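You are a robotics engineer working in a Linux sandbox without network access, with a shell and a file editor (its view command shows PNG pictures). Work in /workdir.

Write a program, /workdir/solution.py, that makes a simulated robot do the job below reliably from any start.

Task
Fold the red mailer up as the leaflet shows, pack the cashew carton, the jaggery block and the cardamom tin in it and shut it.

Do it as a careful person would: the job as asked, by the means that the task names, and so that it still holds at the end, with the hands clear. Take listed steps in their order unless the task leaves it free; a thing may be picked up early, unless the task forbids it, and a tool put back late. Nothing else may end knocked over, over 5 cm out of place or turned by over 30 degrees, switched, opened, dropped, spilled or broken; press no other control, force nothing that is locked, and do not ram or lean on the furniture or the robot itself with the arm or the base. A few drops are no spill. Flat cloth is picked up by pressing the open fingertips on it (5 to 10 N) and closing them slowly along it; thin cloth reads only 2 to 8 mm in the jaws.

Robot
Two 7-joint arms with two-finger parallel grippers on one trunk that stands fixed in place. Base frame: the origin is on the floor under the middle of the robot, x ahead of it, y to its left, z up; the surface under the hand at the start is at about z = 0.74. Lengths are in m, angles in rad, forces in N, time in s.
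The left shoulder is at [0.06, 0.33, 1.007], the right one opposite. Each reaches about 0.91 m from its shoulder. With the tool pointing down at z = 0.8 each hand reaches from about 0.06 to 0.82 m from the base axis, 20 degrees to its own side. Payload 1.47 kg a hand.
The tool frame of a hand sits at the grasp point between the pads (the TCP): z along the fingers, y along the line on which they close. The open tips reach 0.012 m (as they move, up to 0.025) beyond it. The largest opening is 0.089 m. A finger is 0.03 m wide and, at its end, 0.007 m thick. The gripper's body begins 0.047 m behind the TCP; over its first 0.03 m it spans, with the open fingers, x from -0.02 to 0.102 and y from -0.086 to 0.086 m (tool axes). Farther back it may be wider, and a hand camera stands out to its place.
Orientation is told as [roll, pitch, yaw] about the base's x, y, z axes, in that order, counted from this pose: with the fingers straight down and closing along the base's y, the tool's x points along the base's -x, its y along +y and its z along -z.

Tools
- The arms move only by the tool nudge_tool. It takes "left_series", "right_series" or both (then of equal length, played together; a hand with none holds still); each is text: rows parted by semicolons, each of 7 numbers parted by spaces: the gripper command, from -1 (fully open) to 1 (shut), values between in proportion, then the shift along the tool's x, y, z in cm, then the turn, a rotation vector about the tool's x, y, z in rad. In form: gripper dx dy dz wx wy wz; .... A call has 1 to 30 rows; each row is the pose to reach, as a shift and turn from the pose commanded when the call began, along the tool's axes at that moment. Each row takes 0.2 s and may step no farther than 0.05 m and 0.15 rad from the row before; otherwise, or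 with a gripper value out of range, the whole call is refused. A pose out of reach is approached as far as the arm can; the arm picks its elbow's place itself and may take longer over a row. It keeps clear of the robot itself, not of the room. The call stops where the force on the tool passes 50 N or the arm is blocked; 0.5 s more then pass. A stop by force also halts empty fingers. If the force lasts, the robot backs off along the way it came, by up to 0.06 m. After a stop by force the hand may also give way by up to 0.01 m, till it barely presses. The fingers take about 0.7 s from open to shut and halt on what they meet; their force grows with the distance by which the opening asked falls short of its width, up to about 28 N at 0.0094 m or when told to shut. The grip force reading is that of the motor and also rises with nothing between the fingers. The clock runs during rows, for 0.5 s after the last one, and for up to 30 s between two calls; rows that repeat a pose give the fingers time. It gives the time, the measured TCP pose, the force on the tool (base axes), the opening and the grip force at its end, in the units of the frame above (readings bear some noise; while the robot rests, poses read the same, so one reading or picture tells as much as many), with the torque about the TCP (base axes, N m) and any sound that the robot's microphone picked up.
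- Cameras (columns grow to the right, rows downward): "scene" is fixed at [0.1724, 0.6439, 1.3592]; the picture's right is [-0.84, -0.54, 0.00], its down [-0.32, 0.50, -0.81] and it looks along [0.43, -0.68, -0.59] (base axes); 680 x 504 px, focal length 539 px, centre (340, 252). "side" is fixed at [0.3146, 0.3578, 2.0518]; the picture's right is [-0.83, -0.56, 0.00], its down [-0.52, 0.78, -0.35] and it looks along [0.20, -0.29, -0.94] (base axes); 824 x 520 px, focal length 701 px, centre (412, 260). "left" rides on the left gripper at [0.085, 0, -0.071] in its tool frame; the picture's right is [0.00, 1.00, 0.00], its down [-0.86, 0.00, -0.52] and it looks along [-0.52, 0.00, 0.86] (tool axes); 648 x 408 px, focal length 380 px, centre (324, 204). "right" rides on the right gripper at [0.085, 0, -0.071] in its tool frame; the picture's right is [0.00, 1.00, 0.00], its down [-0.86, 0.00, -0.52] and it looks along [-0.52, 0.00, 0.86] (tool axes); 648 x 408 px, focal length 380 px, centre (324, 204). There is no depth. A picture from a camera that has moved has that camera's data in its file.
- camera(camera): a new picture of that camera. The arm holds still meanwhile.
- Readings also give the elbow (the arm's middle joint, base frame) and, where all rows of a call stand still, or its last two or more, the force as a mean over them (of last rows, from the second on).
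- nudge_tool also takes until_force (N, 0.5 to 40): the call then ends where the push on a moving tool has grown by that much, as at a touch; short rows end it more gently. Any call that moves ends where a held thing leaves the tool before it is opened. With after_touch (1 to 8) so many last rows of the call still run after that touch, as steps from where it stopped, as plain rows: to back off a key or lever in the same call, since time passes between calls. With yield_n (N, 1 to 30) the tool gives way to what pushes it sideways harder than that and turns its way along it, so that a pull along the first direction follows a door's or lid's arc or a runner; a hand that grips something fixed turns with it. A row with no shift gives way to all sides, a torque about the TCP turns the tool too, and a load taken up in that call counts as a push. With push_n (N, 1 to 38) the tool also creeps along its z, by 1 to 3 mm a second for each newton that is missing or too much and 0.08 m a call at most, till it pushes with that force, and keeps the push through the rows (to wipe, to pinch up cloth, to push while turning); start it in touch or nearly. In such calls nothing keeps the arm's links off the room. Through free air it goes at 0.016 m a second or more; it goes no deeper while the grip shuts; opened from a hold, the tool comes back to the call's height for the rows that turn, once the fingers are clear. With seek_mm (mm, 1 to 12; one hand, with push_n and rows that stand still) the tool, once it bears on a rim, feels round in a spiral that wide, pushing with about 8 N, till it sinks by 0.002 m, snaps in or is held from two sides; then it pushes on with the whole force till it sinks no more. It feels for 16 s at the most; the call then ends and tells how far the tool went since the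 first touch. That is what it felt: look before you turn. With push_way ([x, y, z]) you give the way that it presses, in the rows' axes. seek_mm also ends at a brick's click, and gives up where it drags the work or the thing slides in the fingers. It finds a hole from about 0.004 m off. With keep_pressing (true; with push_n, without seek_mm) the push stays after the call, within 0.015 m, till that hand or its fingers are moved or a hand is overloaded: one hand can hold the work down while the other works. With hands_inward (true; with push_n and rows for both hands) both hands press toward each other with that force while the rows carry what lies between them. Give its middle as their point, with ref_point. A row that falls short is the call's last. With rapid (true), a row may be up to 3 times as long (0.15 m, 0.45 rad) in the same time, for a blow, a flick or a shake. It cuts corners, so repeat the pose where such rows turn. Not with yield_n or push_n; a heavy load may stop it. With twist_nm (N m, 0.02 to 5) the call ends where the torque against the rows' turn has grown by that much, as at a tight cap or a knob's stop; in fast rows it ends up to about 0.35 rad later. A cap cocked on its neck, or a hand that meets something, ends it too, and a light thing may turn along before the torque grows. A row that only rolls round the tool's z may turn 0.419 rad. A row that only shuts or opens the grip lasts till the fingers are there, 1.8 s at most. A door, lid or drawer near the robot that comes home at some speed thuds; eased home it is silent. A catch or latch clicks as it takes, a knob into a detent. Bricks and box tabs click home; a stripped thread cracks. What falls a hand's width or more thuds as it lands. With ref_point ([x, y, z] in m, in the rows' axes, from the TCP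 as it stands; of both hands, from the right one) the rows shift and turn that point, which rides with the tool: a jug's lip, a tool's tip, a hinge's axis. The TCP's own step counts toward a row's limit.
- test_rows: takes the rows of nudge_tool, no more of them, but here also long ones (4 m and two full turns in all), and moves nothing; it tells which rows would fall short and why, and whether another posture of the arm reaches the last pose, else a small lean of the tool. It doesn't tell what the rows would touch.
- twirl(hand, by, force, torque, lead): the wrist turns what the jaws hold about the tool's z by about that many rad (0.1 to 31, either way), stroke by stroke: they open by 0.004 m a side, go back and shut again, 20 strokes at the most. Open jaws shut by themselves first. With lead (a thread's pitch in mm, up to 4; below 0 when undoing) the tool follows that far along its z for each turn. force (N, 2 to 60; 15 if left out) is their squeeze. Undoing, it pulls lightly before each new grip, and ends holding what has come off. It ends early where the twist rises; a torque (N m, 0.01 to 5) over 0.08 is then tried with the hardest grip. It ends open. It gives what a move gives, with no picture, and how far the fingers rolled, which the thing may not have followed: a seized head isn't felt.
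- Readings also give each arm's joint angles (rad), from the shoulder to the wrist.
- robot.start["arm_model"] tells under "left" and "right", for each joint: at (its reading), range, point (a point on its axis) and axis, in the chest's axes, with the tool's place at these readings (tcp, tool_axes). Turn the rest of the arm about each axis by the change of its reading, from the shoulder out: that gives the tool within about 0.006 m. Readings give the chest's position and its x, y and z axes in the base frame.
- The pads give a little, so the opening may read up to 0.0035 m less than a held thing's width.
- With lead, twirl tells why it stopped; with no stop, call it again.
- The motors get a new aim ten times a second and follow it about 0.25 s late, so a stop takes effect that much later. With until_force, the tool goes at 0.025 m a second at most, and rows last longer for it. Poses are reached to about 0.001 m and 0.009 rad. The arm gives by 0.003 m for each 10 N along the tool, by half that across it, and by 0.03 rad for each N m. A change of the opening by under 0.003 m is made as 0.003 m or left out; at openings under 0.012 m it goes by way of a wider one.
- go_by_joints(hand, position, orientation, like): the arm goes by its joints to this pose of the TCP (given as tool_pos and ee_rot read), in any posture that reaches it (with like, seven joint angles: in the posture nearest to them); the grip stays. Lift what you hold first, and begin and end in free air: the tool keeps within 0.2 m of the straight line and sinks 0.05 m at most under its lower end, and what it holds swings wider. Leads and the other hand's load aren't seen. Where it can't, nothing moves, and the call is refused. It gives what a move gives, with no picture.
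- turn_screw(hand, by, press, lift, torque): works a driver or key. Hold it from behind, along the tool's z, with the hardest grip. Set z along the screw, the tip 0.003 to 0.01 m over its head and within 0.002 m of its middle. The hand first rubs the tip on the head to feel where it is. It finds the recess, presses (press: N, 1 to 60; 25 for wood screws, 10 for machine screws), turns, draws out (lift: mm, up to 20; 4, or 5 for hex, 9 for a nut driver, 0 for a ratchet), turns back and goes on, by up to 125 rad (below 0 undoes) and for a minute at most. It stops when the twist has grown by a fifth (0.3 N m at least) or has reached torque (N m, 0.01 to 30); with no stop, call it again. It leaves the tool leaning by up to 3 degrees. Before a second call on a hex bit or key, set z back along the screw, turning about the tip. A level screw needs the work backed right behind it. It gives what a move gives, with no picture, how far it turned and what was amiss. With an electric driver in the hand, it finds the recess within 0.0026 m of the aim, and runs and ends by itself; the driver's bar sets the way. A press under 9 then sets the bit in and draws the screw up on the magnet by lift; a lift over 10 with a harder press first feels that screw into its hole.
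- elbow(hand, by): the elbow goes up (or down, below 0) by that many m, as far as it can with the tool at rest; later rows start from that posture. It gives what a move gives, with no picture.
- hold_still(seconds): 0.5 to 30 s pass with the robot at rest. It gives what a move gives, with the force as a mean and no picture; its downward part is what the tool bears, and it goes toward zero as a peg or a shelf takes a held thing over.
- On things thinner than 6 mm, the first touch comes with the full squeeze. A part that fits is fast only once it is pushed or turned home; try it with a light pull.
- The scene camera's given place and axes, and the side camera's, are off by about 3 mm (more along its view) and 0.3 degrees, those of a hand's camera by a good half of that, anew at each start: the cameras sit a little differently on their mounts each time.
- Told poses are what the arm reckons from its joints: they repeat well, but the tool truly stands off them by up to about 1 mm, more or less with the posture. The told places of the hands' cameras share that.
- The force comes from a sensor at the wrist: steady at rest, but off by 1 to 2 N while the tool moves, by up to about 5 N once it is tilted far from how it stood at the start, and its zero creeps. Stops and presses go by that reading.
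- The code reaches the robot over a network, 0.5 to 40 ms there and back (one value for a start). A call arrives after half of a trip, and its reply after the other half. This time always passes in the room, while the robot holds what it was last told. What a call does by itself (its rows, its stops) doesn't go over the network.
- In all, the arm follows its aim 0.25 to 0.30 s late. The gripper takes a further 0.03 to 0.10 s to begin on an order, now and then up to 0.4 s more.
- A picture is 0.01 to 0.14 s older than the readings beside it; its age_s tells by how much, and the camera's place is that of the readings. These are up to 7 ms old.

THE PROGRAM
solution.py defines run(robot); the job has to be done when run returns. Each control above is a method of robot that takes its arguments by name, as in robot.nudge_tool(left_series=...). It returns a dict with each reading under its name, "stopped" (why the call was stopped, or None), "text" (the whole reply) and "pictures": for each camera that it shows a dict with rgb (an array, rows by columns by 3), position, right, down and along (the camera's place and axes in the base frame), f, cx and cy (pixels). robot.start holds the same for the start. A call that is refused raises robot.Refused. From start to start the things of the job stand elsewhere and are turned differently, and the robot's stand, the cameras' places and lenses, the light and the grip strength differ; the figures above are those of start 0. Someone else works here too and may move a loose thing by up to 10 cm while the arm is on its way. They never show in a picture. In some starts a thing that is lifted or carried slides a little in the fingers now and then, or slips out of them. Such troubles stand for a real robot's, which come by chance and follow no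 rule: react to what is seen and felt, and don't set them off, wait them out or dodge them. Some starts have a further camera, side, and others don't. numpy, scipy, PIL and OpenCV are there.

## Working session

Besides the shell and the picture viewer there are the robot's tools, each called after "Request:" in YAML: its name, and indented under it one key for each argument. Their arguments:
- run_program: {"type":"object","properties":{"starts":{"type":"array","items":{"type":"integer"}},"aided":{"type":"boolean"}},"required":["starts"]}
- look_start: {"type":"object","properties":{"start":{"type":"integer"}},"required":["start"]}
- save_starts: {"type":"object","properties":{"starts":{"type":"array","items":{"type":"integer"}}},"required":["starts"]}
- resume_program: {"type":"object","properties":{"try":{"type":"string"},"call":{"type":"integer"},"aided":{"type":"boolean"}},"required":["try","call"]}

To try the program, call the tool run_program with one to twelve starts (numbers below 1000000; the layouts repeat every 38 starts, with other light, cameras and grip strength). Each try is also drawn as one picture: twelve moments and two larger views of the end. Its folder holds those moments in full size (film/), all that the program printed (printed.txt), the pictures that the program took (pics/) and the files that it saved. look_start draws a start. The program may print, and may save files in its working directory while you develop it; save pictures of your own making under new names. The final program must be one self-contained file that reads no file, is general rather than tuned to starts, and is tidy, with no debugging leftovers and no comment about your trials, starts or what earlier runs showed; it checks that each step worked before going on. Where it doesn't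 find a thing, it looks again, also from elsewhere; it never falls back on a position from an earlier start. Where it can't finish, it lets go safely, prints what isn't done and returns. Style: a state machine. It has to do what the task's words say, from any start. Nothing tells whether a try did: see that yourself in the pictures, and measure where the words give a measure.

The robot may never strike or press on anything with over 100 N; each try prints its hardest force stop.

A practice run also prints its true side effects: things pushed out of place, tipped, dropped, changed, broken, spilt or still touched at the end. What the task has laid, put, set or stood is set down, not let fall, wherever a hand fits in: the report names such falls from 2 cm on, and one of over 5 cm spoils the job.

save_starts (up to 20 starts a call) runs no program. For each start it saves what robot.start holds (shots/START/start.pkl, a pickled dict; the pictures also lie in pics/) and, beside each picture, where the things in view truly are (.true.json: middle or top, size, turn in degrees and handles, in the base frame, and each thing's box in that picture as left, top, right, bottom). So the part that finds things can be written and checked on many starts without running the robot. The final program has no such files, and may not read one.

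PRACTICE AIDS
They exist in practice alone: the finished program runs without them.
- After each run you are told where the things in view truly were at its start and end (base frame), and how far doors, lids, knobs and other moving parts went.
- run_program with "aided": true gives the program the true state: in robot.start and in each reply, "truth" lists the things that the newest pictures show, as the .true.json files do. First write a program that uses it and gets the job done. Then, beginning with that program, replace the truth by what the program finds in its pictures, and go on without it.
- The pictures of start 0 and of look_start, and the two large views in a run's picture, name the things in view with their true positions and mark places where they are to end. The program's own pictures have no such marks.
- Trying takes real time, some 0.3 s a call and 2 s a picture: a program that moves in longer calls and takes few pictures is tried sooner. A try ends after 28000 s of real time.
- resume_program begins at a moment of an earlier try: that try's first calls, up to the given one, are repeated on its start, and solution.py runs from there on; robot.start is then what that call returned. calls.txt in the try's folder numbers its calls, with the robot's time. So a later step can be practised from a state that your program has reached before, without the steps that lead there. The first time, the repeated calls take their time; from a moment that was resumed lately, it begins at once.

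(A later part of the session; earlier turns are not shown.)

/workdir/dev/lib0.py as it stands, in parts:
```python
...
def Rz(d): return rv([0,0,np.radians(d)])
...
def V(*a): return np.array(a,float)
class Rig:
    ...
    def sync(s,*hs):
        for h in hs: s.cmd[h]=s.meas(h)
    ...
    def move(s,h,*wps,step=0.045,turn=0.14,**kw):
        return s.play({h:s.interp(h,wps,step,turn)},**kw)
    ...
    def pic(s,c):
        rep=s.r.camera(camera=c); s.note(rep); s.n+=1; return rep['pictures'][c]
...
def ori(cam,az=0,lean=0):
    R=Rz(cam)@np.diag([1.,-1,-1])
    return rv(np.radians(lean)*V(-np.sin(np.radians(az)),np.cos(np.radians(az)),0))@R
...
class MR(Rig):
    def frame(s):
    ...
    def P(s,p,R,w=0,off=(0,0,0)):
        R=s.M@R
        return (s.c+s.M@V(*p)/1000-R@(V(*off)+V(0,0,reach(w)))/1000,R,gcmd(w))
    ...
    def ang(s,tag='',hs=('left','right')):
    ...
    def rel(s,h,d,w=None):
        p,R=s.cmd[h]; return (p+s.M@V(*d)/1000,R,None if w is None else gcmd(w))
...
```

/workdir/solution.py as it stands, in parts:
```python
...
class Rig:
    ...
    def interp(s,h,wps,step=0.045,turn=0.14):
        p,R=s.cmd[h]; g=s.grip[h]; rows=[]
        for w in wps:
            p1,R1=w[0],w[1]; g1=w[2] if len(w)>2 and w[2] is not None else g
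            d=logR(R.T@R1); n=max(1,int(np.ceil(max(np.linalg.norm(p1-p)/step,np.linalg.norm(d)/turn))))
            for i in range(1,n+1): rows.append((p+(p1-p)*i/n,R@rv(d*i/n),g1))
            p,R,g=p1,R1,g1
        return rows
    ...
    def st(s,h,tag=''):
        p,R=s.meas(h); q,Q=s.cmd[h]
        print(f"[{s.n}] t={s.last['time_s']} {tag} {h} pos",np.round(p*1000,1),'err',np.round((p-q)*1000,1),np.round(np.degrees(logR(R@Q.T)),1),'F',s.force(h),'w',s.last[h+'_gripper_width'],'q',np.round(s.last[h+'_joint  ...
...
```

Request:
run_program:
  starts: [0,1,3,5]
  aided: true

```text
start 0: the program ran to its end; ended at 15 s after 9 calls; force stops 0; side effects: none; picture: runs/012_start0/film.png
truly, at the start (base frame, m): red mailer middle [0.497, 0.131, 0.741], turned -117.0 degrees; cashew carton middle [0.546, -0.287, 0.758], turned -116.0 degrees; red mailer inside top [0.501, 0.13, 0.743], turned -117.0 degrees; jaggery block middle [0.458, -0.25, 0.758], turned -109.0 degrees; cardamom tin middle [0.633, -0.323, 0.758], turned -113.0 degrees; goods board middle [0.546, -0.287, 0.744], turned -113.0 degrees; red mailer front wall middle [0.415, 0.174, 0.741], turned to 0.0 degrees (shut 90.0, open 0.0); red mailer right outer wall middle [0.44, 0.018, 0.741], turned to -0.0 degrees (shut 90.0, open 0.0); red mailer back wall middle [0.58, 0.089, 0.741], turned to -0.0 degrees (shut 90.0, open 0.0); red mailer right front ear middle [0.363, 0.069, 0.741], turned to -0.0 degrees (shut 90.0, open 0.0); red mailer right back ear middle [0.526, -0.014, 0.741], turned to 0.0 degrees (shut 90.0, open 0.0); red mailer right wall top middle [0.423, -0.015, 0.741], turned to 0.0 degrees (shut 90.0, open 0.0); red mailer left outer wall middle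 [0.555, 0.245, 0.741], turned to -0.0 degrees (shut 90.0, open 0.0); red mailer left front ear middle [0.469, 0.277, 0.741], turned to -0.0 degrees (shut 90.0, open 0.0); red mailer right inner wall middle [0.406, -0.048, 0.741], turned to 0.0 degrees (shut 90.0, open 0.0); red mailer left back ear middle [0.632, 0.193, 0.741], turned to 0.0 degrees (shut 90.0, open 0.0)
truly, at the end (base frame, m): red mailer middle [0.487, 0.147, 0.742], turned -115.0 degrees; cashew carton middle [0.546, -0.287, 0.758], turned -116.0 degrees; red mailer inside top [0.49, 0.146, 0.743], turned -115.0 degrees; jaggery block middle [0.458, -0.25, 0.758], turned -109.0 degrees; cardamom tin middle [0.633, -0.323, 0.758], turned -113.0 degrees; red mailer front wall middle [0.403, 0.186, 0.742], turned to 0.0 degrees (shut 90.0, open 0.0); red mailer back wall middle [0.571, 0.108, 0.742], turned to -0.0 degrees (shut 90.0, open 0.0); red mailer left outer wall middle [0.54, 0.263, 0.742], turned to 0.0 degrees (shut 90.0, open 0.0); red mailer right outer wall middle [0.433, 0.031, 0.742], turned to 0.0 degrees (shut 90.0, open 0.0); red mailer left front ear middle [0.452, 0.291, 0.742], turned to 0.0 degrees (shut 90.0, open 0.0); red mailer right front ear middle [0.355, 0.08, 0.742], turned to 0.0 degrees (shut 90.0, open 0.0); red mailer left back ear middle [0.619, 0.214, 0.742], turned to 0.0 degrees (shut 90.0, open 0.0); red mailer right back ear middle [0.521, 0.003, 0.742], turned to 0.0 degrees (shut 90.0, open 0.0); red mailer left wall top middle [0.556, 0.297, 0.742], turned to -0.0 degrees (shut 90.0, open 0.0); red mailer right wall top middle [0.418, -0.002, 0.742], turned to 0.0 degrees (shut 90.0, open 0.0); red mailer lid middle [0.654, 0.07, 0.742], turned to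 -0.0 degrees (shut 90.0, open 0.0)
truly, parts that move: red mailer front wall turns from 90 (shut) to 0 (open) degrees: 0 at the start, 0 to 0 on the way, 0 at the end; red mailer right outer wall turns from 90 (shut) to 0 (open) degrees: -0 at the start, -0 to -0 on the way, 0 at the end; red mailer back wall turns from 90 (shut) to 0 (open) degrees: -0 at the start, -0 to -0 on the way, -0 at the end; red mailer right front ear turns from 90 (shut) to 0 (open) degrees: -0 at the start, -0 to -0 on the way, 0 at the end; red mailer right back ear turns from 90 (shut) to 0 (open) degrees: 0 at the start, 0 to 0 on the way, 0 at the end; red mailer right wall top turns from 90 (shut) to 0 (open) degrees: 0 at the start, 0 to 0 on the way, 0 at the end; red mailer left outer wall turns from 90 (shut) to 0 (open) degrees: -0 at the start, -0 to -0 on the way, 0 at the end; red mailer left front ear turns from 90 (shut) to 0 (open) degrees: -0 at the start, -0 to -0 on the way, 0 at the end
frame [497.4 131.4 740. ] -116.9 5
[3] touch l[0. -0.1 2.7] F[-0.2 -0. 0.2] m[1 0 1] y-0 t0
[4] turned by 26.920616038430822 l[-16. -46.5 2.1] F[1.5 2.6 7.9] m[-10 -15 1] y2 t0
[4] t=8.3  left pos [463.1 166.9 754.4] err [0. 0. 0.] [0. 0. 0.] F [ 1.7 -2.5  7.9] w 0.09 q [ 0.38  0.29  0.    2.39  0.02  0.45 -2.31]
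frame [487.2 147.  740. ] -114.8 5
[8] hold l[-0.5 0.9 2.1] F[0.3 -4.8 29.2] m[0 0 1] y-0 t0
[8] t=13.7  left pos [488.1 147.  754.4] err [0. 0. 0.] [0. 0. 0.] F [-4.5  1.8 29.2] w 0.0893 q [ 0.39  0.36  0.01  2.27 -0.02  0.5  -2.24]
[0.32, 0.49, 0.04]
frame [486.8 147.4 740. ] -114.7 5

start 1: the program ran to its end; ended at 16 s after 9 calls; force stops 0; side effects: none; picture: runs/012_start1/film.png
truly, at the start (base frame, m): red mailer middle [0.549, 0.246, 0.741], turned -88.0 degrees; cashew carton middle [0.618, -0.102, 0.758], turned -105.0 degrees; red mailer inside top [0.553, 0.246, 0.743], turned -88.0 degrees; jaggery block middle [0.525, -0.083, 0.758], turned -98.0 degrees; cardamom tin middle [0.711, -0.122, 0.758], turned -102.0 degrees; goods board middle [0.618, -0.102, 0.744], turned -102.0 degrees; red mailer right inner wall middle [0.556, 0.044, 0.741], turned to 0.0 degrees (shut 90.0, open 0.0); red mailer front wall middle [0.456, 0.242, 0.741], turned to 0.0 degrees (shut 90.0, open 0.0); red mailer right wall top middle [0.555, 0.081, 0.741], turned to 0.0 degrees (shut 90.0, open 0.0); red mailer right front ear middle [0.461, 0.126, 0.741], turned to -0.0 degrees (shut 90.0, open 0.0); red mailer right outer wall middle [0.553, 0.118, 0.741], turned to -0.0 degrees (shut 90.0, open 0.0); red mailer left front ear middle [0.453, 0.359, 0.741], turned to -0.0 degrees (shut 90.0, open 0.0); red mailer left outer wall middle [0.544, 0.373, 0.741], turned to -0.0 degrees (shut 90.0, open 0.0); red mailer back wall middle [0.642, 0.249, 0.741], turned to -0.0 degrees (shut 90.0, open 0.0); red mailer right back ear middle [0.645, 0.133, 0.741], turned to 0.0 degrees (shut 90.0, open 0.0); red mailer left wall top middle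 [0.543, 0.41, 0.741], turned to 0.0 degrees (shut 90.0, open 0.0)
truly, at the end (base frame, m): red mailer middle [0.504, 0.219, 0.742], turned -84.0 degrees; cashew carton middle [0.617, -0.106, 0.758], turned -103.0 degrees; red mailer inside top [0.508, 0.219, 0.743], turned -84.0 degrees; jaggery block middle [0.524, -0.088, 0.758], turned -97.0 degrees; cardamom tin middle [0.711, -0.123, 0.758], turned -100.0 degrees; red mailer front wall middle [0.412, 0.209, 0.742], turned to 0.0 degrees (shut 90.0, open 0.0); red mailer back wall middle [0.597, 0.229, 0.742], turned to -0.0 degrees (shut 90.0, open 0.0); red mailer left outer wall middle [0.49, 0.345, 0.742], turned to 0.0 degrees (shut 90.0, open 0.0); red mailer right outer wall middle [0.518, 0.092, 0.742], turned to -0.0 degrees (shut 90.0, open 0.0); red mailer left front ear middle [0.4, 0.324, 0.742], turned to 0.0 degrees (shut 90.0, open 0.0); red mailer left back ear middle [0.583, 0.344, 0.742], turned to 0.0 degrees (shut 90.0, open 0.0); red mailer right front ear middle [0.425, 0.093, 0.742], turned to 0.0 degrees (shut 90.0, open 0.0); red mailer right back ear middle [0.608, 0.113, 0.742], turned to 0.0 degrees (shut 90.0, open 0.0); red mailer left wall top middle [0.486, 0.382, 0.742], turned to 0.0 degrees (shut 90.0, open 0.0); red mailer right wall top middle [0.522, 0.055, 0.742], turned to 0.1 degrees (shut 90.0, open 0.0); red mailer lid middle [0.687, 0.238, 0.742], turned to -0.0 degrees (shut 90.0, open 0.0)
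truly, parts that move: red mailer right inner wall turns from 90 (shut) to 0 (open) degrees: 0 at the start, 0 to 0.1 on the way, 0.1 at the end; red mailer front wall turns from 90 (shut) to 0 (open) degrees: 0 at the start, 0 to 0 on the way, 0 at the end; red mailer right wall top turns from 90 (shut) to 0 (open) degrees: 0 at the start, 0 to 0.1 on the way, 0.1 at the end; red mailer right front ear turns from 90 (shut) to 0 (open) degrees: -0 at the start, -0 to -0 on the way, 0 at the end; red mailer right outer wall turns from 90 (shut) to 0 (open) degrees: -0 at the start, -0 to -0 on the way, -0 at the end; red mailer left front ear turns from 90 (shut) to 0 (open) degrees: -0 at the start, -0 to -0 on the way, 0 at the end; red mailer left outer wall turns from 90 (shut) to 0 (open) degrees: -0 at the start, -0 to -0 on the way, 0 at the end; red mailer back wall turns from 90 (shut) to 0 (open) degrees: -0 at the start, -0 to -0 on the way, -0 at the end
frame [548.8 245.8 740. ] -87.9 5
[3] touch l[-0. 1. 2.9] F[0.1 -0.5 0.9] m[0 0 1] y-0 t0
[4] turned by -2.0860730662100053 l[72.4 -88.7 2.5] F[-2.7 3.2 7.5] m[26 -45 2] y4 t0
[4] t=9.1  left pos [462.7 170.1 754.8] err [0. 0. 0.] [0. 0. 0.] F [3.1 2.8 7.5] w 0.0895 q [ 2.44 -0.6  -2.09  2.33 -0.9   0.69 -2.13]
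frame [504.8 218.4 740. ] -83.8 5
[8] hold l[1.2 1.3 2.2] F[-3.2 -2.6 30. ] m[0 0 1] y-0 t0
[8] t=14.8  left pos [506.1 217.3 754.5] err [0. 0. 0.] [0. 0. 0.] F [-2.9  2.9 30. ] w 0.0891 q [ 2.37 -0.66 -2.13  2.22 -0.9   0.74 -2.27]
[0.23, 0.22, 0.01]
frame [504.  218.6 740. ] -83.8 5

start 3: the program ran to its end; ended at 15 s after 9 calls; force stops 0; side effects: none; picture: runs/012_start3/film.png
truly, at the start (base frame, m): red mailer middle [0.572, 0.297, 0.741], turned -81.0 degrees; cashew carton middle [0.644, -0.183, 0.758], turned -151.0 degrees; red mailer inside top [0.576, 0.298, 0.743], turned -81.0 degrees; jaggery block middle [0.593, -0.102, 0.758], turned -144.0 degrees; cardamom tin middle [0.694, -0.264, 0.758], turned -148.0 degrees; goods board middle [0.644, -0.183, 0.744], turned -148.0 degrees; red mailer right front ear middle [0.5, 0.168, 0.741], turned to -0.0 degrees (shut 90.0, open 0.0); red mailer front wall middle [0.48, 0.282, 0.741], turned to 0.0 degrees (shut 90.0, open 0.0); red mailer right outer wall middle [0.592, 0.171, 0.741], turned to -0.0 degrees (shut 90.0, open 0.0); folded red t-shirt middle [0.662, -0.568, 0.771], turned -89.0 degrees; red mailer right wall top middle [0.598, 0.134, 0.741], turned to 0.0 degrees (shut 90.0, open 0.0); folded teal t-shirt middle [0.665, -0.564, 0.75], turned -91.0 degrees; red mailer right inner wall middle [0.604, 0.098, 0.741], turned to 0.0 degrees (shut 90.0, open 0.0); red mailer left front ear middle [0.463, 0.397, 0.741], turned to -0.0 degrees (shut 90.0, open 0.0); red mailer right back ear middle [0.681, 0.197, 0.741], turned to 0.0 degrees (shut 90.0, open 0.0); red mailer left outer wall middle [0.552, 0.423, 0.741], turned to -0.0 degrees (shut 90.0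, open 0.0)
truly, at the end (base frame, m): red mailer middle [0.51, 0.232, 0.742], turned -79.0 degrees; cashew carton middle [0.644, -0.183, 0.758], turned -151.0 degrees; red mailer inside top [0.514, 0.233, 0.743], turned -79.0 degrees; jaggery block middle [0.593, -0.102, 0.758], turned -144.0 degrees; cardamom tin middle [0.694, -0.264, 0.758], turned -148.0 degrees; red mailer front wall middle [0.419, 0.214, 0.742], turned to 0.0 degrees (shut 90.0, open 0.0); red mailer back wall middle [0.602, 0.25, 0.742], turned to 0.0 degrees (shut 90.0, open 0.0); red mailer left outer wall middle [0.486, 0.357, 0.742], turned to 0.0 degrees (shut 90.0, open 0.0); red mailer right outer wall middle [0.535, 0.107, 0.742], turned to 0.0 degrees (shut 90.0, open 0.0); red mailer left front ear middle [0.398, 0.328, 0.742], turned to 0.0 degrees (shut 90.0, open 0.0); red mailer right front ear middle [0.443, 0.1, 0.742], turned to 0.0 degrees (shut 90.0, open 0.0); red mailer left back ear middle [0.578, 0.364, 0.742], turned to 0.0 degrees (shut 90.0, open 0.0); red mailer right back ear middle [0.622, 0.135, 0.742], turned to 0.0 degrees (shut 90.0, open 0.0); red mailer left wall top middle [0.478, 0.394, 0.742], turned to 0.0 degrees (shut 90.0, open 0.0); red mailer right wall top middle [0.542, 0.07, 0.742], turned to 0.0 degrees (shut 90.0, open 0.0); red mailer lid middle [0.691, 0.267, 0.742], turned to -0.0 degrees (shut 90.0, open 0.0)
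truly, parts that move: red mailer right front ear turns from 90 (shut) to 0 (open) degrees: -0 at the start, -0 to -0 on the way, 0 at the end; red mailer front wall turns from 90 (shut) to 0 (open) degrees: 0 at the start, 0 to 0 on the way, 0 at the end; red mailer right outer wall turns from 90 (shut) to 0 (open) degrees: -0 at the start, -0 to -0 on the way, 0 at the end; red mailer right wall top turns from 90 (shut) to 0 (open) degrees: 0 at the start, 0 to 0 on the way, 0 at the end; red mailer right inner wall turns from 90 (shut) to 0 (open) degrees: 0 at the start, 0 to 0 on the way, 0 at the end; red mailer left front ear turns from 90 (shut) to 0 (open) degrees: -0 at the start, -0 to -0 on the way, 0 at the end; red mailer right back ear turns from 90 (shut) to 0 (open) degrees: 0 at the start, 0 to 0 on the way, 0 at the end; red mailer left outer wall turns from 90 (shut) to 0 (open) degrees: -0 at the start, -0 to -0 on the way, 0 at the end
frame [572.1 297.1 740. ] -80.8 4
[3] touch l[1.8 0.2 2.8] F[0.3 -0.5 1. ] m[0 0 1] y-0 t0
[4] turned by -9.203078249592664 l[105.2 -127.7 2.3] F[-2.3 2.4 6.4] m[55 -71 2] y2 t0
[4] t=8.6  left pos [462.8 172.8 754.6] err [0. 0. 0.] [0. 0. 0.] F [2.  2.7 6.4] w 0.0892 q [ 0.47  0.29 -0.09  2.39  0.05  0.46 -2.8 ]
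frame [511.  231.6 740. ] -78.8 5
[8] hold l[0.6 0.9 2. ] F[-2.1 -3.9 29.6] m[0 0 1] y-0 t0
[8] t=14.1  left pos [511.8 231.2 754.3] err [0. 0. 0.] [0. 0. 0.] F [-4.2  1.3 29.6] w 0.0892 q [ 0.32  0.36 -0.1   2.28  0.07  0.49 -2.97]
[0.19, 0.32, -0.01]
frame [510.  231.6 740. ] -78.8 5

start 5: the program ran to its end; ended at 17 s after 9 calls; force stops 0; side effects: none; picture: runs/012_start5/film.png
truly, at the start (base frame, m): red mailer middle [0.49, 0.022, 0.741], turned -107.0 degrees; cashew carton middle [0.565, -0.359, 0.758], turned 44.0 degrees; red mailer inside top [0.494, 0.021, 0.743], turned -107.0 degrees; jaggery block middle [0.635, -0.424, 0.758], turned 51.0 degrees; cardamom tin middle [0.495, -0.295, 0.758], turned 47.0 degrees; goods board middle [0.565, -0.359, 0.744], turned 47.0 degrees; red mailer front wall middle [0.401, 0.05, 0.741], turned to 0.0 degrees (shut 90.0, open 0.0); red mailer left front ear middle [0.437, 0.16, 0.741], turned to -0.0 degrees (shut 90.0, open 0.0); red mailer left outer wall middle [0.528, 0.144, 0.741], turned to -0.0 degrees (shut 90.0, open 0.0); red mailer left wall top middle [0.539, 0.179, 0.741], turned to 0.0 degrees (shut 90.0, open 0.0); red mailer back wall middle [0.579, -0.006, 0.741], turned to -0.0 degrees (shut 90.0, open 0.0); red mailer left back ear middle [0.612, 0.105, 0.741], turned to 0.0 degrees (shut 90.0, open 0.0); red mailer left inner wall middle [0.55, 0.214, 0.741], turned to 0.0 degrees (shut 90.0, open 0.0); red mailer right front ear middle [0.367, -0.062, 0.741], turned to -0.0 degrees (shut 90.0, open 0.0); red mailer right outer wall middle [0.452, -0.1, 0.741], turned to -0.0 degrees (shut 90.0, open 0.0); red mailer right back ear middle [0.542, -0.117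, 0.741], turned to 0.0 degrees (shut 90.0, open 0.0)
truly, at the end (base frame, m): red mailer middle [0.481, 0.092, 0.742], turned -107.0 degrees; cashew carton middle [0.565, -0.359, 0.758], turned 44.0 degrees; red mailer inside top [0.485, 0.091, 0.743], turned -107.0 degrees; jaggery block middle [0.635, -0.424, 0.758], turned 51.0 degrees; cardamom tin middle [0.495, -0.295, 0.758], turned 47.0 degrees; red mailer front wall middle [0.393, 0.119, 0.742], turned to 0.0 degrees (shut 90.0, open 0.0); red mailer back wall middle [0.57, 0.064, 0.742], turned to -0.0 degrees (shut 90.0, open 0.0); red mailer left outer wall middle [0.519, 0.214, 0.742], turned to 0.0 degrees (shut 90.0, open 0.0); red mailer right outer wall middle [0.444, -0.03, 0.742], turned to 0.0 degrees (shut 90.0, open 0.0); red mailer left front ear middle [0.429, 0.23, 0.742], turned to 0.0 degrees (shut 90.0, open 0.0); red mailer right front ear middle [0.359, 0.008, 0.742], turned to 0.0 degrees (shut 90.0, open 0.0); red mailer left back ear middle [0.604, 0.176, 0.742], turned to 0.0 degrees (shut 90.0, open 0.0); red mailer right back ear middle [0.534, -0.046, 0.742], turned to 0.0 degrees (shut 90.0, open 0.0); red mailer left wall top middle [0.53, 0.249, 0.742], turned to 0.0 degrees (shut 90.0, open 0.0); red mailer right wall top middle [0.432, -0.065, 0.742], turned to 0.0 degrees (shut 90.0, open 0.0); red mailer lid middle [0.658, 0.037, 0.742], turned to -0.0 degrees (shut 90.0, open 0.0)
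truly, parts that move: red mailer front wall turns from 90 (shut) to 0 (open) degrees: 0 at the start, 0 to 0 on the way, 0 at the end; red mailer left front ear turns from 90 (shut) to 0 (open) degrees: -0 at the start, -0 to -0 on the way, 0 at the end; red mailer left outer wall turns from 90 (shut) to 0 (open) degrees: -0 at the start, -0 to -0 on the way, 0 at the end; red mailer left wall top turns from 90 (shut) to 0 (open) degrees: 0 at the start, 0 to 0 on the way, 0 at the end; red mailer back wall turns from 90 (shut) to 0 (open) degrees: -0 at the start, -0 to -0 on the way, -0 at the end; red mailer left back ear turns from 90 (shut) to 0 (open) degrees: 0 at the start, 0 to 0 on the way, 0 at the end; red mailer left inner wall turns from 90 (shut) to 0 (open) degrees: 0 at the start, 0 to 0 on the way, 0 at the end; red mailer right front ear turns from 90 (shut) to 0 (open) degrees: -0 at the start, -0 to -0 on the way, 0 at the end
frame [490.  22. 740.] -107.6 5
[3] touch l[-0.1 0.2 3. ] F[0.1 0. 0.7] m[0 0 1] y1 t0
[4] turned by 17.56510506204097 l[-129. -69.6 1.9] F[3.7 1.3 7.9] m[-63 -27 1] y1 t0
[4] t=8.3  left pos [462.4 166.2 754.2] err [0. 0. 0.] [0. 0. 0.] F [ 0.1 -3.9  7.9] w 0.09 q [ 0.37  0.29  0.01  2.4   0.02  0.44 -2.47]
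frame [482.   91.8 740. ] -107.4 5
[8] hold l[-0.7 1.4 2.4] F[-1.2 -5.5 30.4] m[0 0 1] y0 t0
[8] t=14.7  left pos [483.5  92.  754.7] err [0. 0. 0.] [0. 0. 0.] F [-4.9  2.8 30.4] w 0.0892 q [ 0.46  0.42  0.05  2.18 -0.05  0.54 -2.28]
[0.27, 0.28, -0.01]
frame [481.4  91.8 740. ] -107.2 5
```

```bash
cd /workdir && cat > dev/e6.py <<'E'
def run(robot):
    g=MR(robot); g.pic('scene'); g.frame()
    sg=1
    for R,w,N,n,rot in ((ori(-90),89,8,25,0),(ori(-90),89,8,6,0),(ori(-90),89,20,25,0),(ori(-90),89,20,6,0),(ori(-90),89,3,25,0),(ori(-90),0,8,12,0),(ori(-90,-90,20),0,8,12,0),(ori(-90),89,20,25,20)):
        g.move('left',g.P((0,0,18),R,w)); g.sync('left')
        g.move('left',g.rel('left',(0,0,-22)),step=0.003,until_force=3)
        q,Q=g.cmd['left']; way=list(map(float,Q.T@V(0,0,-1))); d=V(0,0.06*sg*(rot==0),0); sg=-sg
        g.move('left',*[(q,Q)]*4,*[(q+d*i/n,Rz(rot*i/n)@Q) for i in range(1,n+1)],push_n=N,push_way=way); g.ang(f'w{w} N{N} n{n}',('left',))
        g.move('left',g.rel('left',(0,0,30))); g.sync('left'); g.frame()
E
cat dev/lib0.py dev/e6.py > solution.py; cat runs/009*/printed.txt | head -30 | cut -c1-150
```

```text
frame [502.  130.4 740. ] -90.6 5
[6] hold l[-54.4 20.2 7.5] F[1.3 -6.4 29.8] r[55.1 -142.2 6.7] F[0.4 0.8 0.3] m[0 0 1] y-0 t0
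pad table 1.4364839242981944
[10] edge N=4 c=[55.2 -125.9 0.9] l[-54.5 20.2 7.5] F[1.1 -6.6 29.9] r[55.3 -86. 2.9] F[1.1 -3.9 0.7] m[0 0 1] y-0 t0
[11] a=4 A=3.9 slip=-0.20 r[55.4 -85.7 7.7] F[0.9 -3.1 -0.9] m[0 0 1] y-0 t0 F=4
[12] a=8 A=0.1 slip=10.36 r[55.5 -82.9 14. ] F[0.2 0.6 -0.1] m[0 0 1] y-0 t0
[14] edge N=8 c=[55.1 -125.2 1.2] l[-54.6 20.5 7.5] F[1.4 -5.9 29.1] r[55.1 -85.3 3. ] F[1.9 -5.1 1. ] m[0 0 1] y-0 t0
[15] a=4 A=3.9 slip=-0.37 r[55.6 -84.3 7.5] F[3.3 -5.1 -0.8] m[0 1 1] y1 t0 F=4
[16] a=8 A=7.2 slip=0.01 r[55.7 -83.9 11.8] F[1.4 -3.2 -1.3] m[0 1 1] y1 t0 F=7
[17] a=12 A=0.1 slip=14.58 r[55.3 -80.1 18.3] F[0.2 0.5 0.5] m[0 1 1] y1 t0
[19] edge N=8 c=[54.9 -121.4 3.7] l[-54.6 20.9 7.4] F[1.1 -5.5 28.9] r[55. -81.4 5.6] F[0.6 -1. 3.5] m[0 1 1] y1 t0
[20] a=4 A=-0.0 slip=6.30 r[54.4 -80.3 9.9] F[0.4 0.4 -0.2] m[0 1 1] y1 t0
back table 0.7262081673064357
[24] edge N=4 c=[54.5 -125.3 0.5] l[-54.7 21. 7.4] F[1.3 -5. 28.6] r[54.5 -131.8 0.5] F[0.7 -2.3 2.8] m[0 1 1] y1 t0
[25] a=4 A=4.0 slip=-0.10 r[54.7 -131.3 5.4] F[-0.3 -1.8 -0.9] m[0 1 1] y1 t0 F=4
[26] a=8 A=0.3 slip=9.80 r[55.4 -129.5 10.9] F[0.2 0.6 0.3] m[0 1 1] y1 t0
[28] edge N=8 c=[55.4 -124.7 0.5] l[-54.7 21. 7.4] F[1.2 -5. 28.7] r[55.4 -131.2 0.6] F[2.6 -6.4 3.4] m[0 1 1] y1 t0
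[29] a=4 A=2.9 slip=-0.12 r[55.9 -130. 4.1] F[2.7 -5.3 -0.7] m[0 2 1] y1 t0 F=3
[30] a=8 A=6.8 slip=-0.23 r[55.8 -129.7 8.6] F[2.3 -4. -1.2] m[0 2 1] y1 t0 F=7
[31] a=12 A=0.0 slip=14.56 r[54.3 -126. 15.3] F[0.1 0.7 0.4] m[0 2 1] y1 t0
[33] edge N=8 c=[54.7 -123.6 0.7] l[-54.5 21.5 7.5] F[0.6 -5.2 30.3] r[54.8 -130.1 0.7] F[1.9 -4.6 2.5] m[0 2 1] y1 t0
[34] a=4 A=3.7 slip=-0.07 r[55.2 -129.6 5.1] F[1.7 -3.7 -0.7] m[0 2 1] y1 t0 F=4
[35] a=8 A=7.2 slip=-0.11 r[55.3 -129.1 9.2] F[0.8 -3.2 -1.4] m[0 3 1] y1 t0 F=7
[36] a=12 A=-0.0 slip=14.46 r[54.9 -125.1 15.2] F[0.2 0.5 -0.1] m[0 3 1] y1 t0
```

Request:
run_program:
  starts: [36]
  aided: true

```text
start 36: the program ran to its end; ended at 70 s after 33 calls; force stops 0; side effects: none; picture: runs/013_start36/film.png
truly, at the start (base frame, m): red mailer middle [0.502, 0.13, 0.741], turned -91.0 degrees; cashew carton middle [0.606, -0.249, 0.758], turned 29.0 degrees; red mailer inside top [0.506, 0.13, 0.743], turned -91.0 degrees; jaggery block middle [0.657, -0.329, 0.758], turned 36.0 degrees; cardamom tin middle [0.556, -0.168, 0.758], turned 32.0 degrees; red mailer front wall middle [0.409, 0.132, 0.741], turned to 0.0 degrees (shut 90.0, open 0.0); red mailer right front ear middle [0.409, 0.015, 0.741], turned to -0.0 degrees (shut 90.0, open 0.0); red mailer left front ear middle [0.412, 0.248, 0.741], turned to -0.0 degrees (shut 90.0, open 0.0); red mailer right inner wall middle [0.499, -0.071, 0.741], turned to 0.0 degrees (shut 90.0, open 0.0); red mailer right outer wall middle [0.5, 0.003, 0.741], turned to -0.0 degrees (shut 90.0, open 0.0); red mailer left outer wall middle [0.503, 0.258, 0.741], turned to -0.0 degrees (shut 90.0, open 0.0); goods board middle [0.606, -0.249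, 0.744], turned 32.0 degrees; red mailer right wall top middle [0.5, -0.034, 0.741], turned to 0.0 degrees (shut 90.0, open 0.0); red mailer left wall top middle [0.504, 0.295, 0.741], turned to 0.0 degrees (shut 90.0, open 0.0); red mailer back wall middle [0.595, 0.129, 0.741], turned to -0.0 degrees (shut 90.0, open 0.0); red mailer left inner wall middle [0.504, 0.332, 0.741], turned to 0.0 degrees (shut 90.0, open 0.0)
truly, at the end (base frame, m): red mailer middle [0.514, 0.169, 0.742], turned -91.0 degrees; cashew carton middle [0.606, -0.249, 0.758], turned 29.0 degrees; red mailer inside top [0.518, 0.169, 0.743], turned -91.0 degrees; jaggery block middle [0.657, -0.329, 0.758], turned 36.0 degrees; cardamom tin middle [0.556, -0.168, 0.758], turned 32.0 degrees; red mailer back wall middle [0.607, 0.167, 0.741], turned to -0.0 degrees (shut 90.0, open 0.0); red mailer front wall middle [0.421, 0.171, 0.742], turned to 0.1 degrees (shut 90.0, open 0.0); red mailer right outer wall middle [0.511, 0.042, 0.742], turned to 0.0 degrees (shut 90.0, open 0.0); red mailer left outer wall middle [0.516, 0.297, 0.742], turned to 0.0 degrees (shut 90.0, open 0.0); red mailer right back ear middle [0.603, 0.051, 0.742], turned to 0.0 degrees (shut 90.0, open 0.0); red mailer left back ear middle [0.608, 0.283, 0.742], turned to 0.0 degrees (shut 90.0, open 0.0); red mailer right front ear middle [0.419, 0.055, 0.742], turned to 0.0 degrees (shut 90.0, open 0.0); red mailer left front ear middle [0.425, 0.288, 0.742], turned to 0.0 degrees (shut 90.0, open 0.0); red mailer right wall top middle [0.51, 0.004, 0.742], turned to 0.0 degrees (shut 90.0, open 0.0); red mailer left wall top middle [0.517, 0.334, 0.742], turned to 0.0 degrees (shut 90.0, open 0.0); red mailer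 lid middle [0.698, 0.165, 0.742], turned to 0.0 degrees (shut 90.0, open 0.0)
truly, parts that move: red mailer front wall turns from 90 (shut) to 0 (open) degrees: 0 at the start, 0 to 0.1 on the way, 0.1 at the end; red mailer right front ear turns from 90 (shut) to 0 (open) degrees: -0 at the start, -0 to -0 on the way, 0 at the end; red mailer left front ear turns from 90 (shut) to 0 (open) degrees: -0 at the start, -0 to -0 on the way, 0 at the end; red mailer right inner wall turns from 90 (shut) to 0 (open) degrees: 0 at the start, 0 to 0 on the way, -0 at the end; red mailer right outer wall turns from 90 (shut) to 0 (open) degrees: -0 at the start, -0 to -0 on the way, 0 at the end; red mailer left outer wall turns from 90 (shut) to 0 (open) degrees: -0 at the start, -0 to 0.1 on the way, 0 at the end; red mailer right wall top turns from 90 (shut) to 0 (open) degrees: 0 at the start, 0 to 0 on the way, 0 at the end; red mailer left wall top turns from 90 (shut) to 0 (open) degrees: 0 at the start, 0 to 0 on the way, 0 at the end
frame [502.  130.4 740. ] -90.6 5
[4] w89 N8 n25 l[-56.7 1.4 2.6] F[3.2 -0.7 8. ] m[-41 2 2] y-1 t0
frame [504.2 171.  740. ] -92.1 5
[8] w89 N8 n6 l[58.2 4.7 2.7] F[-4.1 -1.1 9.8] m[28 4 1] y1 t0
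frame [507. 143. 740.] -90.7 5
[12] w89 N20 n25 l[-51.4 5.6 1.5] F[7.7 -1. 20.2] m[-35 3 1] y-0 t0
frame [508.8 180.  740. ] -90.9 5
[16] w89 N20 n6 l[54.9 6. 1.6] F[-8.6 -0.2 16.8] m[35 5 1] y2 t0
frame [512.  144.2 740. ] -89.4 5
[20] w89 N3 n25 l[-59.1 0.8 3. ] F[1.1 -0.1 3.5] m[-14 0 1] y-1 t0
frame [512. 158. 740.] -90.0 5
[24] w0 N8 n12 l[59.2 3.1 2.9] F[-4.6 0.7 8.4] m[25 2 1] y1 t0
frame [513.8 133.  740. ] -89.1 5
[28] w0 N8 n12 l[-55.5 2.3 8.1] F[4.6 -0.9 9.1] m[-36 2 1] y-2 t0
frame [515.  169.4 740. ] -91.3 5
[32] w89 N20 n25 l[0.8 7.6 -0.9] F[-3.9 1.3 19.5] m[0 0 1] y0 t0
   !! ['stopped in row 1 (left hand): the held thing left the tool; the commanded pose is now the measured one']
frame [513.8 169.  740. ] -91.4 5
```

```bash
cd /workdir && mkdir -p src && cat > src/a_base.py <<'E'
import cv2
import numpy as np
from scipy.spatial.transform import Rotation

TABLE_Z = 740.0
BENCH = np.array([[0.0, -1, 0], [1, 0, 0], [0, 0, 1]])  # base axes -> bench axes
TOOL_DOWN = np.diag([-1.0, 1, -1])
UP = np.array([0.0, 0, 1])
FULL_GAP = 89.0


class Failed(Exception):
    """A step did not have its effect."""


def vec(*values):
    return np.array(values, float)


def sin(degrees):
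    return np.sin(np.radians(degrees))


def cos(degrees):
    return np.cos(np.radians(degrees))


def turned(x=0.0, y=0.0, z=0.0):
    """The matrix of a rotation vector in degrees."""
    return cv2.Rodrigues(np.radians(vec(x, y, z)))[0]


def to_bench(point):
    return BENCH @ (np.array(point) * 1000) - TABLE_Z * UP


def overhang(gap):
    """How far the fingertips reach beyond the TCP."""
    return np.interp(gap, [0, 22, 33, 45, 56, 67, 78, 89], [24.5, 24.9, 24.4, 23.5, 21.8, 19.4, 16.3, 12.3])


def pose(x, y, z, roll=0.0, out=0.0, away=0.0, gap=0.0):
    """A hand's pose: the middle of its fingertips, its roll, its lean and its opening.

    At roll 0 the camera is on the robot's side, at 90 toward the other hand, at 180 on
    the far side and at 270 on the outside. The wrist leans by `out` and `away`.
    """
    return vec(x, y, z, roll, out, away, gap)
E
cat > src/c_hand.py <<'E'


class Hand:
    """One arm, moved in the mailer's frame, mirrored so that +x is always its own side."""

    def __init__(self, robot, name, mailer, readings):
        self.robot, self.name, self.mailer, self.readings = robot, name, mailer, readings
        self.sign = 1 if name == 'right' else -1
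        self.tcp, self.axes = self.measured()
        self.gap = self.opening() if self.opening() > 3 else 0.0
        self.pressing = False

    def measured(self):
        axes = Rotation.from_euler('xyz', self.readings[self.name + '_ee_rot']).as_matrix()
        return to_bench(self.readings[self.name + '_tool_pos']), BENCH @ axes @ TOOL_DOWN

    def opening(self):
        return 1000 * self.readings[self.name + '_gripper_width']

    def frame(self):
        return turned(z=self.mailer.yaw) @ np.diag([self.sign, 1, 1])

    def force(self):
        return self.frame().T @ BENCH @ self.readings[self.name + '_wrist_force']

    def to_tool(self, p):
        axes = turned(-p[5], p[4]) @ turned(z=-90 - p[3]) @ np.diag([1, -self.sign, -1])
        axes = self.frame() @ axes
        return self.mailer.origin + self.frame() @ p[:3] - axes[:, 2] * overhang(p[6]), axes

    def to_pose(self, tcp, axes, gap):
        tip = self.frame().T @ (tcp + axes[:, 2] * overhang(gap) - self.mailer.origin)
        camera, _, down = (self.frame().T @ axes).T
        lean = np.arctan2(np.hypot(*down[:2]), -down[2])
        out, away = np.degrees(-down[:2] / np.sinc(lean / np.pi))
        camera = turned(away, -out) @ camera
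        roll = (-45 - np.degrees(np.arctan2(camera[1], camera[0]))) % 360 - 45
        return pose(*tip, roll, out, away, gap)

    def aim(self):
        """The pose last commanded."""
        return self.to_pose(self.tcp, self.axes, self.gap)

    def here(self):
        """The pose last measured."""
        return self.to_pose(*self.measured(), self.gap)

    def settle(self):
        """Count further moves from the measured place; for a hand that bears no load."""
        self.tcp = self.measured()[0]

    def rows(self, poses, step):
        rows, last = [], self.aim()
        for p in poses:
            change = p - last
            shift, lean = np.linalg.norm(change[:3]), np.hypot(*change[4:6])
            count = int(max(shift / step, (abs(change[3]) + lean) / 8.2, abs(change[6]) / 30) * 0.999) + 1
            rows += [last + change * (i + 1) / count for i in range(count)]
            last = p
        return rows

    def series(self, rows):
        lines = []
        for row in rows:
            tcp, axes = self.to_tool(row)
            turn = Rotation.from_matrix(self.axes.T @ axes).as_rotvec()
            grip = np.clip(1 - 2 * row[6] / FULL_GAP, -1, 1)
            lines.append(' '.join(f'{v:.4f}' for v in (grip, *self.axes.T @ (tcp - self.tcp) / 10, *turn)))
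        return '; '.join(lines)

    def move(self, *poses, step=40.0, push=None, **options):
        """Go through the poses, pushing with the force `push` if given. Returns why it stopped, if it did."""
        rows = self.rows(poses, step)
        while rows:
            count = min(30, len(rows))
            while abs(rows[count - 1][3] - rows[0][3]) > 140:
                count -= 1
            if push is not None:
                way = self.axes.T @ self.frame() @ push
                options.update(push_n=float(np.linalg.norm(way)), push_way=(way / np.linalg.norm(way)).tolist())
            reply = self.robot.nudge_tool(**{self.name + '_series': self.series(rows[:count])}, **options)
            self.readings.update(reply)
            self.pressing = options.get('keep_pressing', False)
            if reply['stopped']:
                self.tcp, self.axes = self.measured()
                done = int(np.argmin([np.linalg.norm((row - self.here())[:6]) for row in rows[:count]]))
                self.gap = rows[done][6]
                if 'left the tool' not in reply['stopped'] or self.loaded:
                    return reply['stopped']
                rows = self.rows(rows[done:], step)
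                continue
            (self.tcp, self.axes), self.gap = self.to_tool(rows[count - 1]), rows[count - 1][6]
            rows = rows[count:]
        if push is not None:
            self.tcp = self.measured()[0] - self.frame() @ self.give(self.force())
        return None

    loaded = False

    def shift(self, x=0.0, y=0.0, z=0.0, **options):
        return self.move(self.aim() + pose(x, y, z), **options)

    def give(self, force):
        """How far the command has to lead the tool for it to push with this force."""
        radial = self.frame().T @ (self.tcp - vec(330 * self.sign, 60, 0)) * vec(1, 1, 0)
        radial /= np.linalg.norm(radial)
        return vec(0.64, 0.64, 0.5) * force + 0.27 * (radial * force[2] + UP * (radial @ force))

    def touch(self, depth, force=2.5):
        """Feel downward; tells whether something was met."""
        return self.shift(z=-depth, step=2.5, until_force=force) is not None

    def hold_down(self, p, force):
        """Press on the card from just above it, and keep pressing."""
        self.move(p)
        self.touch(15, 3)
        start = self.aim()
        lead = pose(*self.give(-force * UP)[:2], 0)
        self.move(*[start + lead * min(1, i / 6) for i in range(1, 9)], push=-force * UP, keep_pressing=True)

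    def let_up(self, height):
        self.move(self.here() + pose(0, 0, 4), step=12)
        self.settle()
        self.shift(z=height)
E
cat > dev/aid.py <<'E'


np.set_printoptions(precision=2,suppress=True,linewidth=200)
SH={'front wall':'F','back wall':'B','left front ear':'lfe','right front ear':'rfe','left back ear':'lbe','right back ear':'rbe','left outer wall':'lO','left wall top':'lT','left inner wall':'lI','right outer wall':'rO','right wall top':'rT','right inner wall':'rI','lid':'L','left lid wing':'lW','right lid wing':'rW','tuck flap':'K'}
class Spy:
    """wraps the robot: counts calls, keeps the truth"""
    def __init__(s,robot):
        s.r=robot; s.start=robot.start; s.Refused=robot.Refused; s.n=N0; s.T={}; s.now=robot.start.get('time_s') or 0; s.note(robot.start)
    def note(s,rep):
        s.now=rep.get('time_s') or s.now
        for x in rep.get('truth') or []: s.T[x['name']]=dict(x,t=s.now)
    def __getattr__(s,k):
        f=getattr(s.r,k)
        def g(**kw):
            s.n+=1; rep=f(**kw); s.note(rep)
            if k!='camera':
                extra=[l for l in rep['text'].split('\n') if not l.startswith(('left_','right_','time_s','chest','stops so far'))]
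                if extra and 'as much as was asked' not in extra[0] and not (kw.get('until_force') and rep['stopped']): print('  !!',s.n,[e[:170] for e in extra])
            return rep
        return g
    def fresh(s,n): return n in s.T and s.T[n]['t']>=s.now-0.3
    def place(s):
        T=s.T
        L={'red mailer right outer wall':(93.3,0),'red mailer left outer wall':(-93.3,0),'red mailer front wall':(0,-59),'red mailer back wall':(0,59),'red mailer':(0,0)}
        ns=[n for n in L if s.fresh(n)]
        if len(ns)<2: return None
        A=np.array([L[n] for n in ns]); B=np.array([to_bench(T[n].get('pivot',T[n]['centre']))[:2] for n in ns])
        A0=A-A.mean(0);B0=B-B.mean(0)
        yaw=np.degrees(np.arctan2((A0[:,0]*B0[:,1]-A0[:,1]*B0[:,0]).sum(),(A0*B0).sum()))
        return vec(*(B.mean(0)-turned(z=yaw)[:2,:2]@A.mean(0)),0),yaw
    def angles(s): return {n:s.T['red mailer '+n]['now'] for n in SH if s.fresh('red mailer '+n)}
def say(tag,*hands,q=False):
    s=SPY; o=f'[{s.n}] {tag} '
    for h in hands:
        o+=f"{h.name[0]}{np.round(h.here()[:3],1)} F{np.round(h.force(),1)} "
        if h.opening()>0.5: o+=f'w{h.opening():.1f} '
        if q: o+=f"q{np.round(h.readings[h.name+'_joint angles'],1)} "
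    p=s.place()
    if p:
        o+=f"m{np.round(p[0]-MAILER.origin)[:2].astype(int)}{p[1]-MAILER.yaw:+.0f} "
        if s.fresh('red mailer') and s.T['red mailer']['tilt']: o+=f"tilt{s.T['red mailer']['tilt']} "
    for n,a in s.angles().items():
        if abs(a-SAID.get(n,0))>=1.5: o+=f"{SH[n]}={a:.0f} "; SAID[n]=a
    print(' '.join(o.split()).replace('[ ','[').replace(' ]',']'))
SAID={}
class TrueMailer:
    origin=vec(0,0,0); yaw=0
    def look(s,*cams):
        for c in cams or ('scene',): SPY.camera(camera=c)
        p=SPY.place()
        if p: s.origin,s.yaw=p
        else: print('NO PLACE')
def setup(robot):
    global SPY,MAILER
    SPY=Spy(robot); MAILER=TrueMailer(); rd=dict(robot.start)
    if 'left_tool_pos' not in rd: rd.update(SPY.hold_still(seconds=0.5))
    p=SPY.place()
    if p: MAILER.origin,MAILER.yaw=p
    else: MAILER.look()
    return MAILER,Hand(SPY,'left',MAILER,rd),Hand(SPY,'right',MAILER,rd)
E
cat > dev/mk.sh <<'E'
#!/bin/bash
# usage: mk.sh exp.py N0
cd /workdir; (cat src/a_base.py src/c_hand.py; echo "N0=${2:-0}"; cat dev/aid.py dev/st.py dev/$1) > solution.py; python3 -m py_compile solution.py
E
chmod +x dev/mk.sh
cat > dev/st.py <<'E'
def pry(hand,hinge,way,radius,look,top,force,need):
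    """hinge: point on the crease; way: direction of the flat panel; look: roll, out, away"""
    def at(r,z): return pose(*(hinge+way*r),z,*look)
    for attempt in range(5):
        hand.move(at(radius+24,12)); hand.settle(); hand.move(at(radius+22,5))
        hand.touch(12,2); say('table',hand)
        start=hand.aim()+pose(0,0,0.2)
        hand.move(start-pose(*way*5,0),step=5)
        hand.move(*[hand.aim()]*4,push=-force*vec(*way,0),keep_pressing=True); say('edge',hand)
        start=hand.aim(); p0=hand.here(); a0=0 if attempt==0 else 4; a1=top if attempt else need
        hand.move(*[start+pose(*way*radius*(cos(a)-cos(a0)),radius*(sin(a)-sin(a0))) for a in np.linspace(a0,a1,int((a1-a0)/2.2))],push=-force*vec(*way,0),keep_pressing=True)
        say('pried',hand); ok=hand.force()[:2]@way>0.35*force
        hand.shift(*way*(14+radius*(1-cos(a1)))); hand.settle(); say('free',hand)
        if ok and attempt: return
E
cat > dev/e7.py <<'E'
def run(robot):
    M,L,R=setup(robot)
    R.move(pose(200,0,200)); R.move(pose(200,0,200,270),pose(55,45,60,270,20,0,60)); R.settle()
    R.hold_down(pose(55,45,13,270,20,0,60),25); say('hold',R,q=True)
    L.move(pose(45,-150,100)); M.look(); say('above',L,q=True)
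    pry(L,vec(45,-59),vec(0,-1),68,(0,0,0),50,7,20)
    say('hold',R)
    def on(a):
        if a<=90: return pose(45,-59-68*cos(a)-1.4*sin(a)-15-3*max(0,(45-a)/25),max(2,1.4+68*sin(a)-np.interp(a,[20,90],[23,12])))
        return pose(45,-59-57*cos(a)-1.4*sin(a)-15,1.4+57*sin(a)-1.4*cos(a))
    L.move(on(20)-pose(0,8,0))
    for a,b in ((20,45),(45,70),(70,90),(90,141)):
        L.move(*[on(x) for x in np.linspace(a,b,6)]); say(f'fold {b}',L)
    M.look()
    def back(): L.move(*[on(x) for x in (120,100,80,60)]); say('back',L)
    def fwd(): L.move(*[on(x) for x in (80,100,120,132,141)]); say('fwd',L)
    back(); fwd(); back(); fwd(); SPY.hold_still(seconds=15); L.shift(); say('dwelt',L); back()
E
dev/mk.sh e7.py
```

```text
(no output)
```

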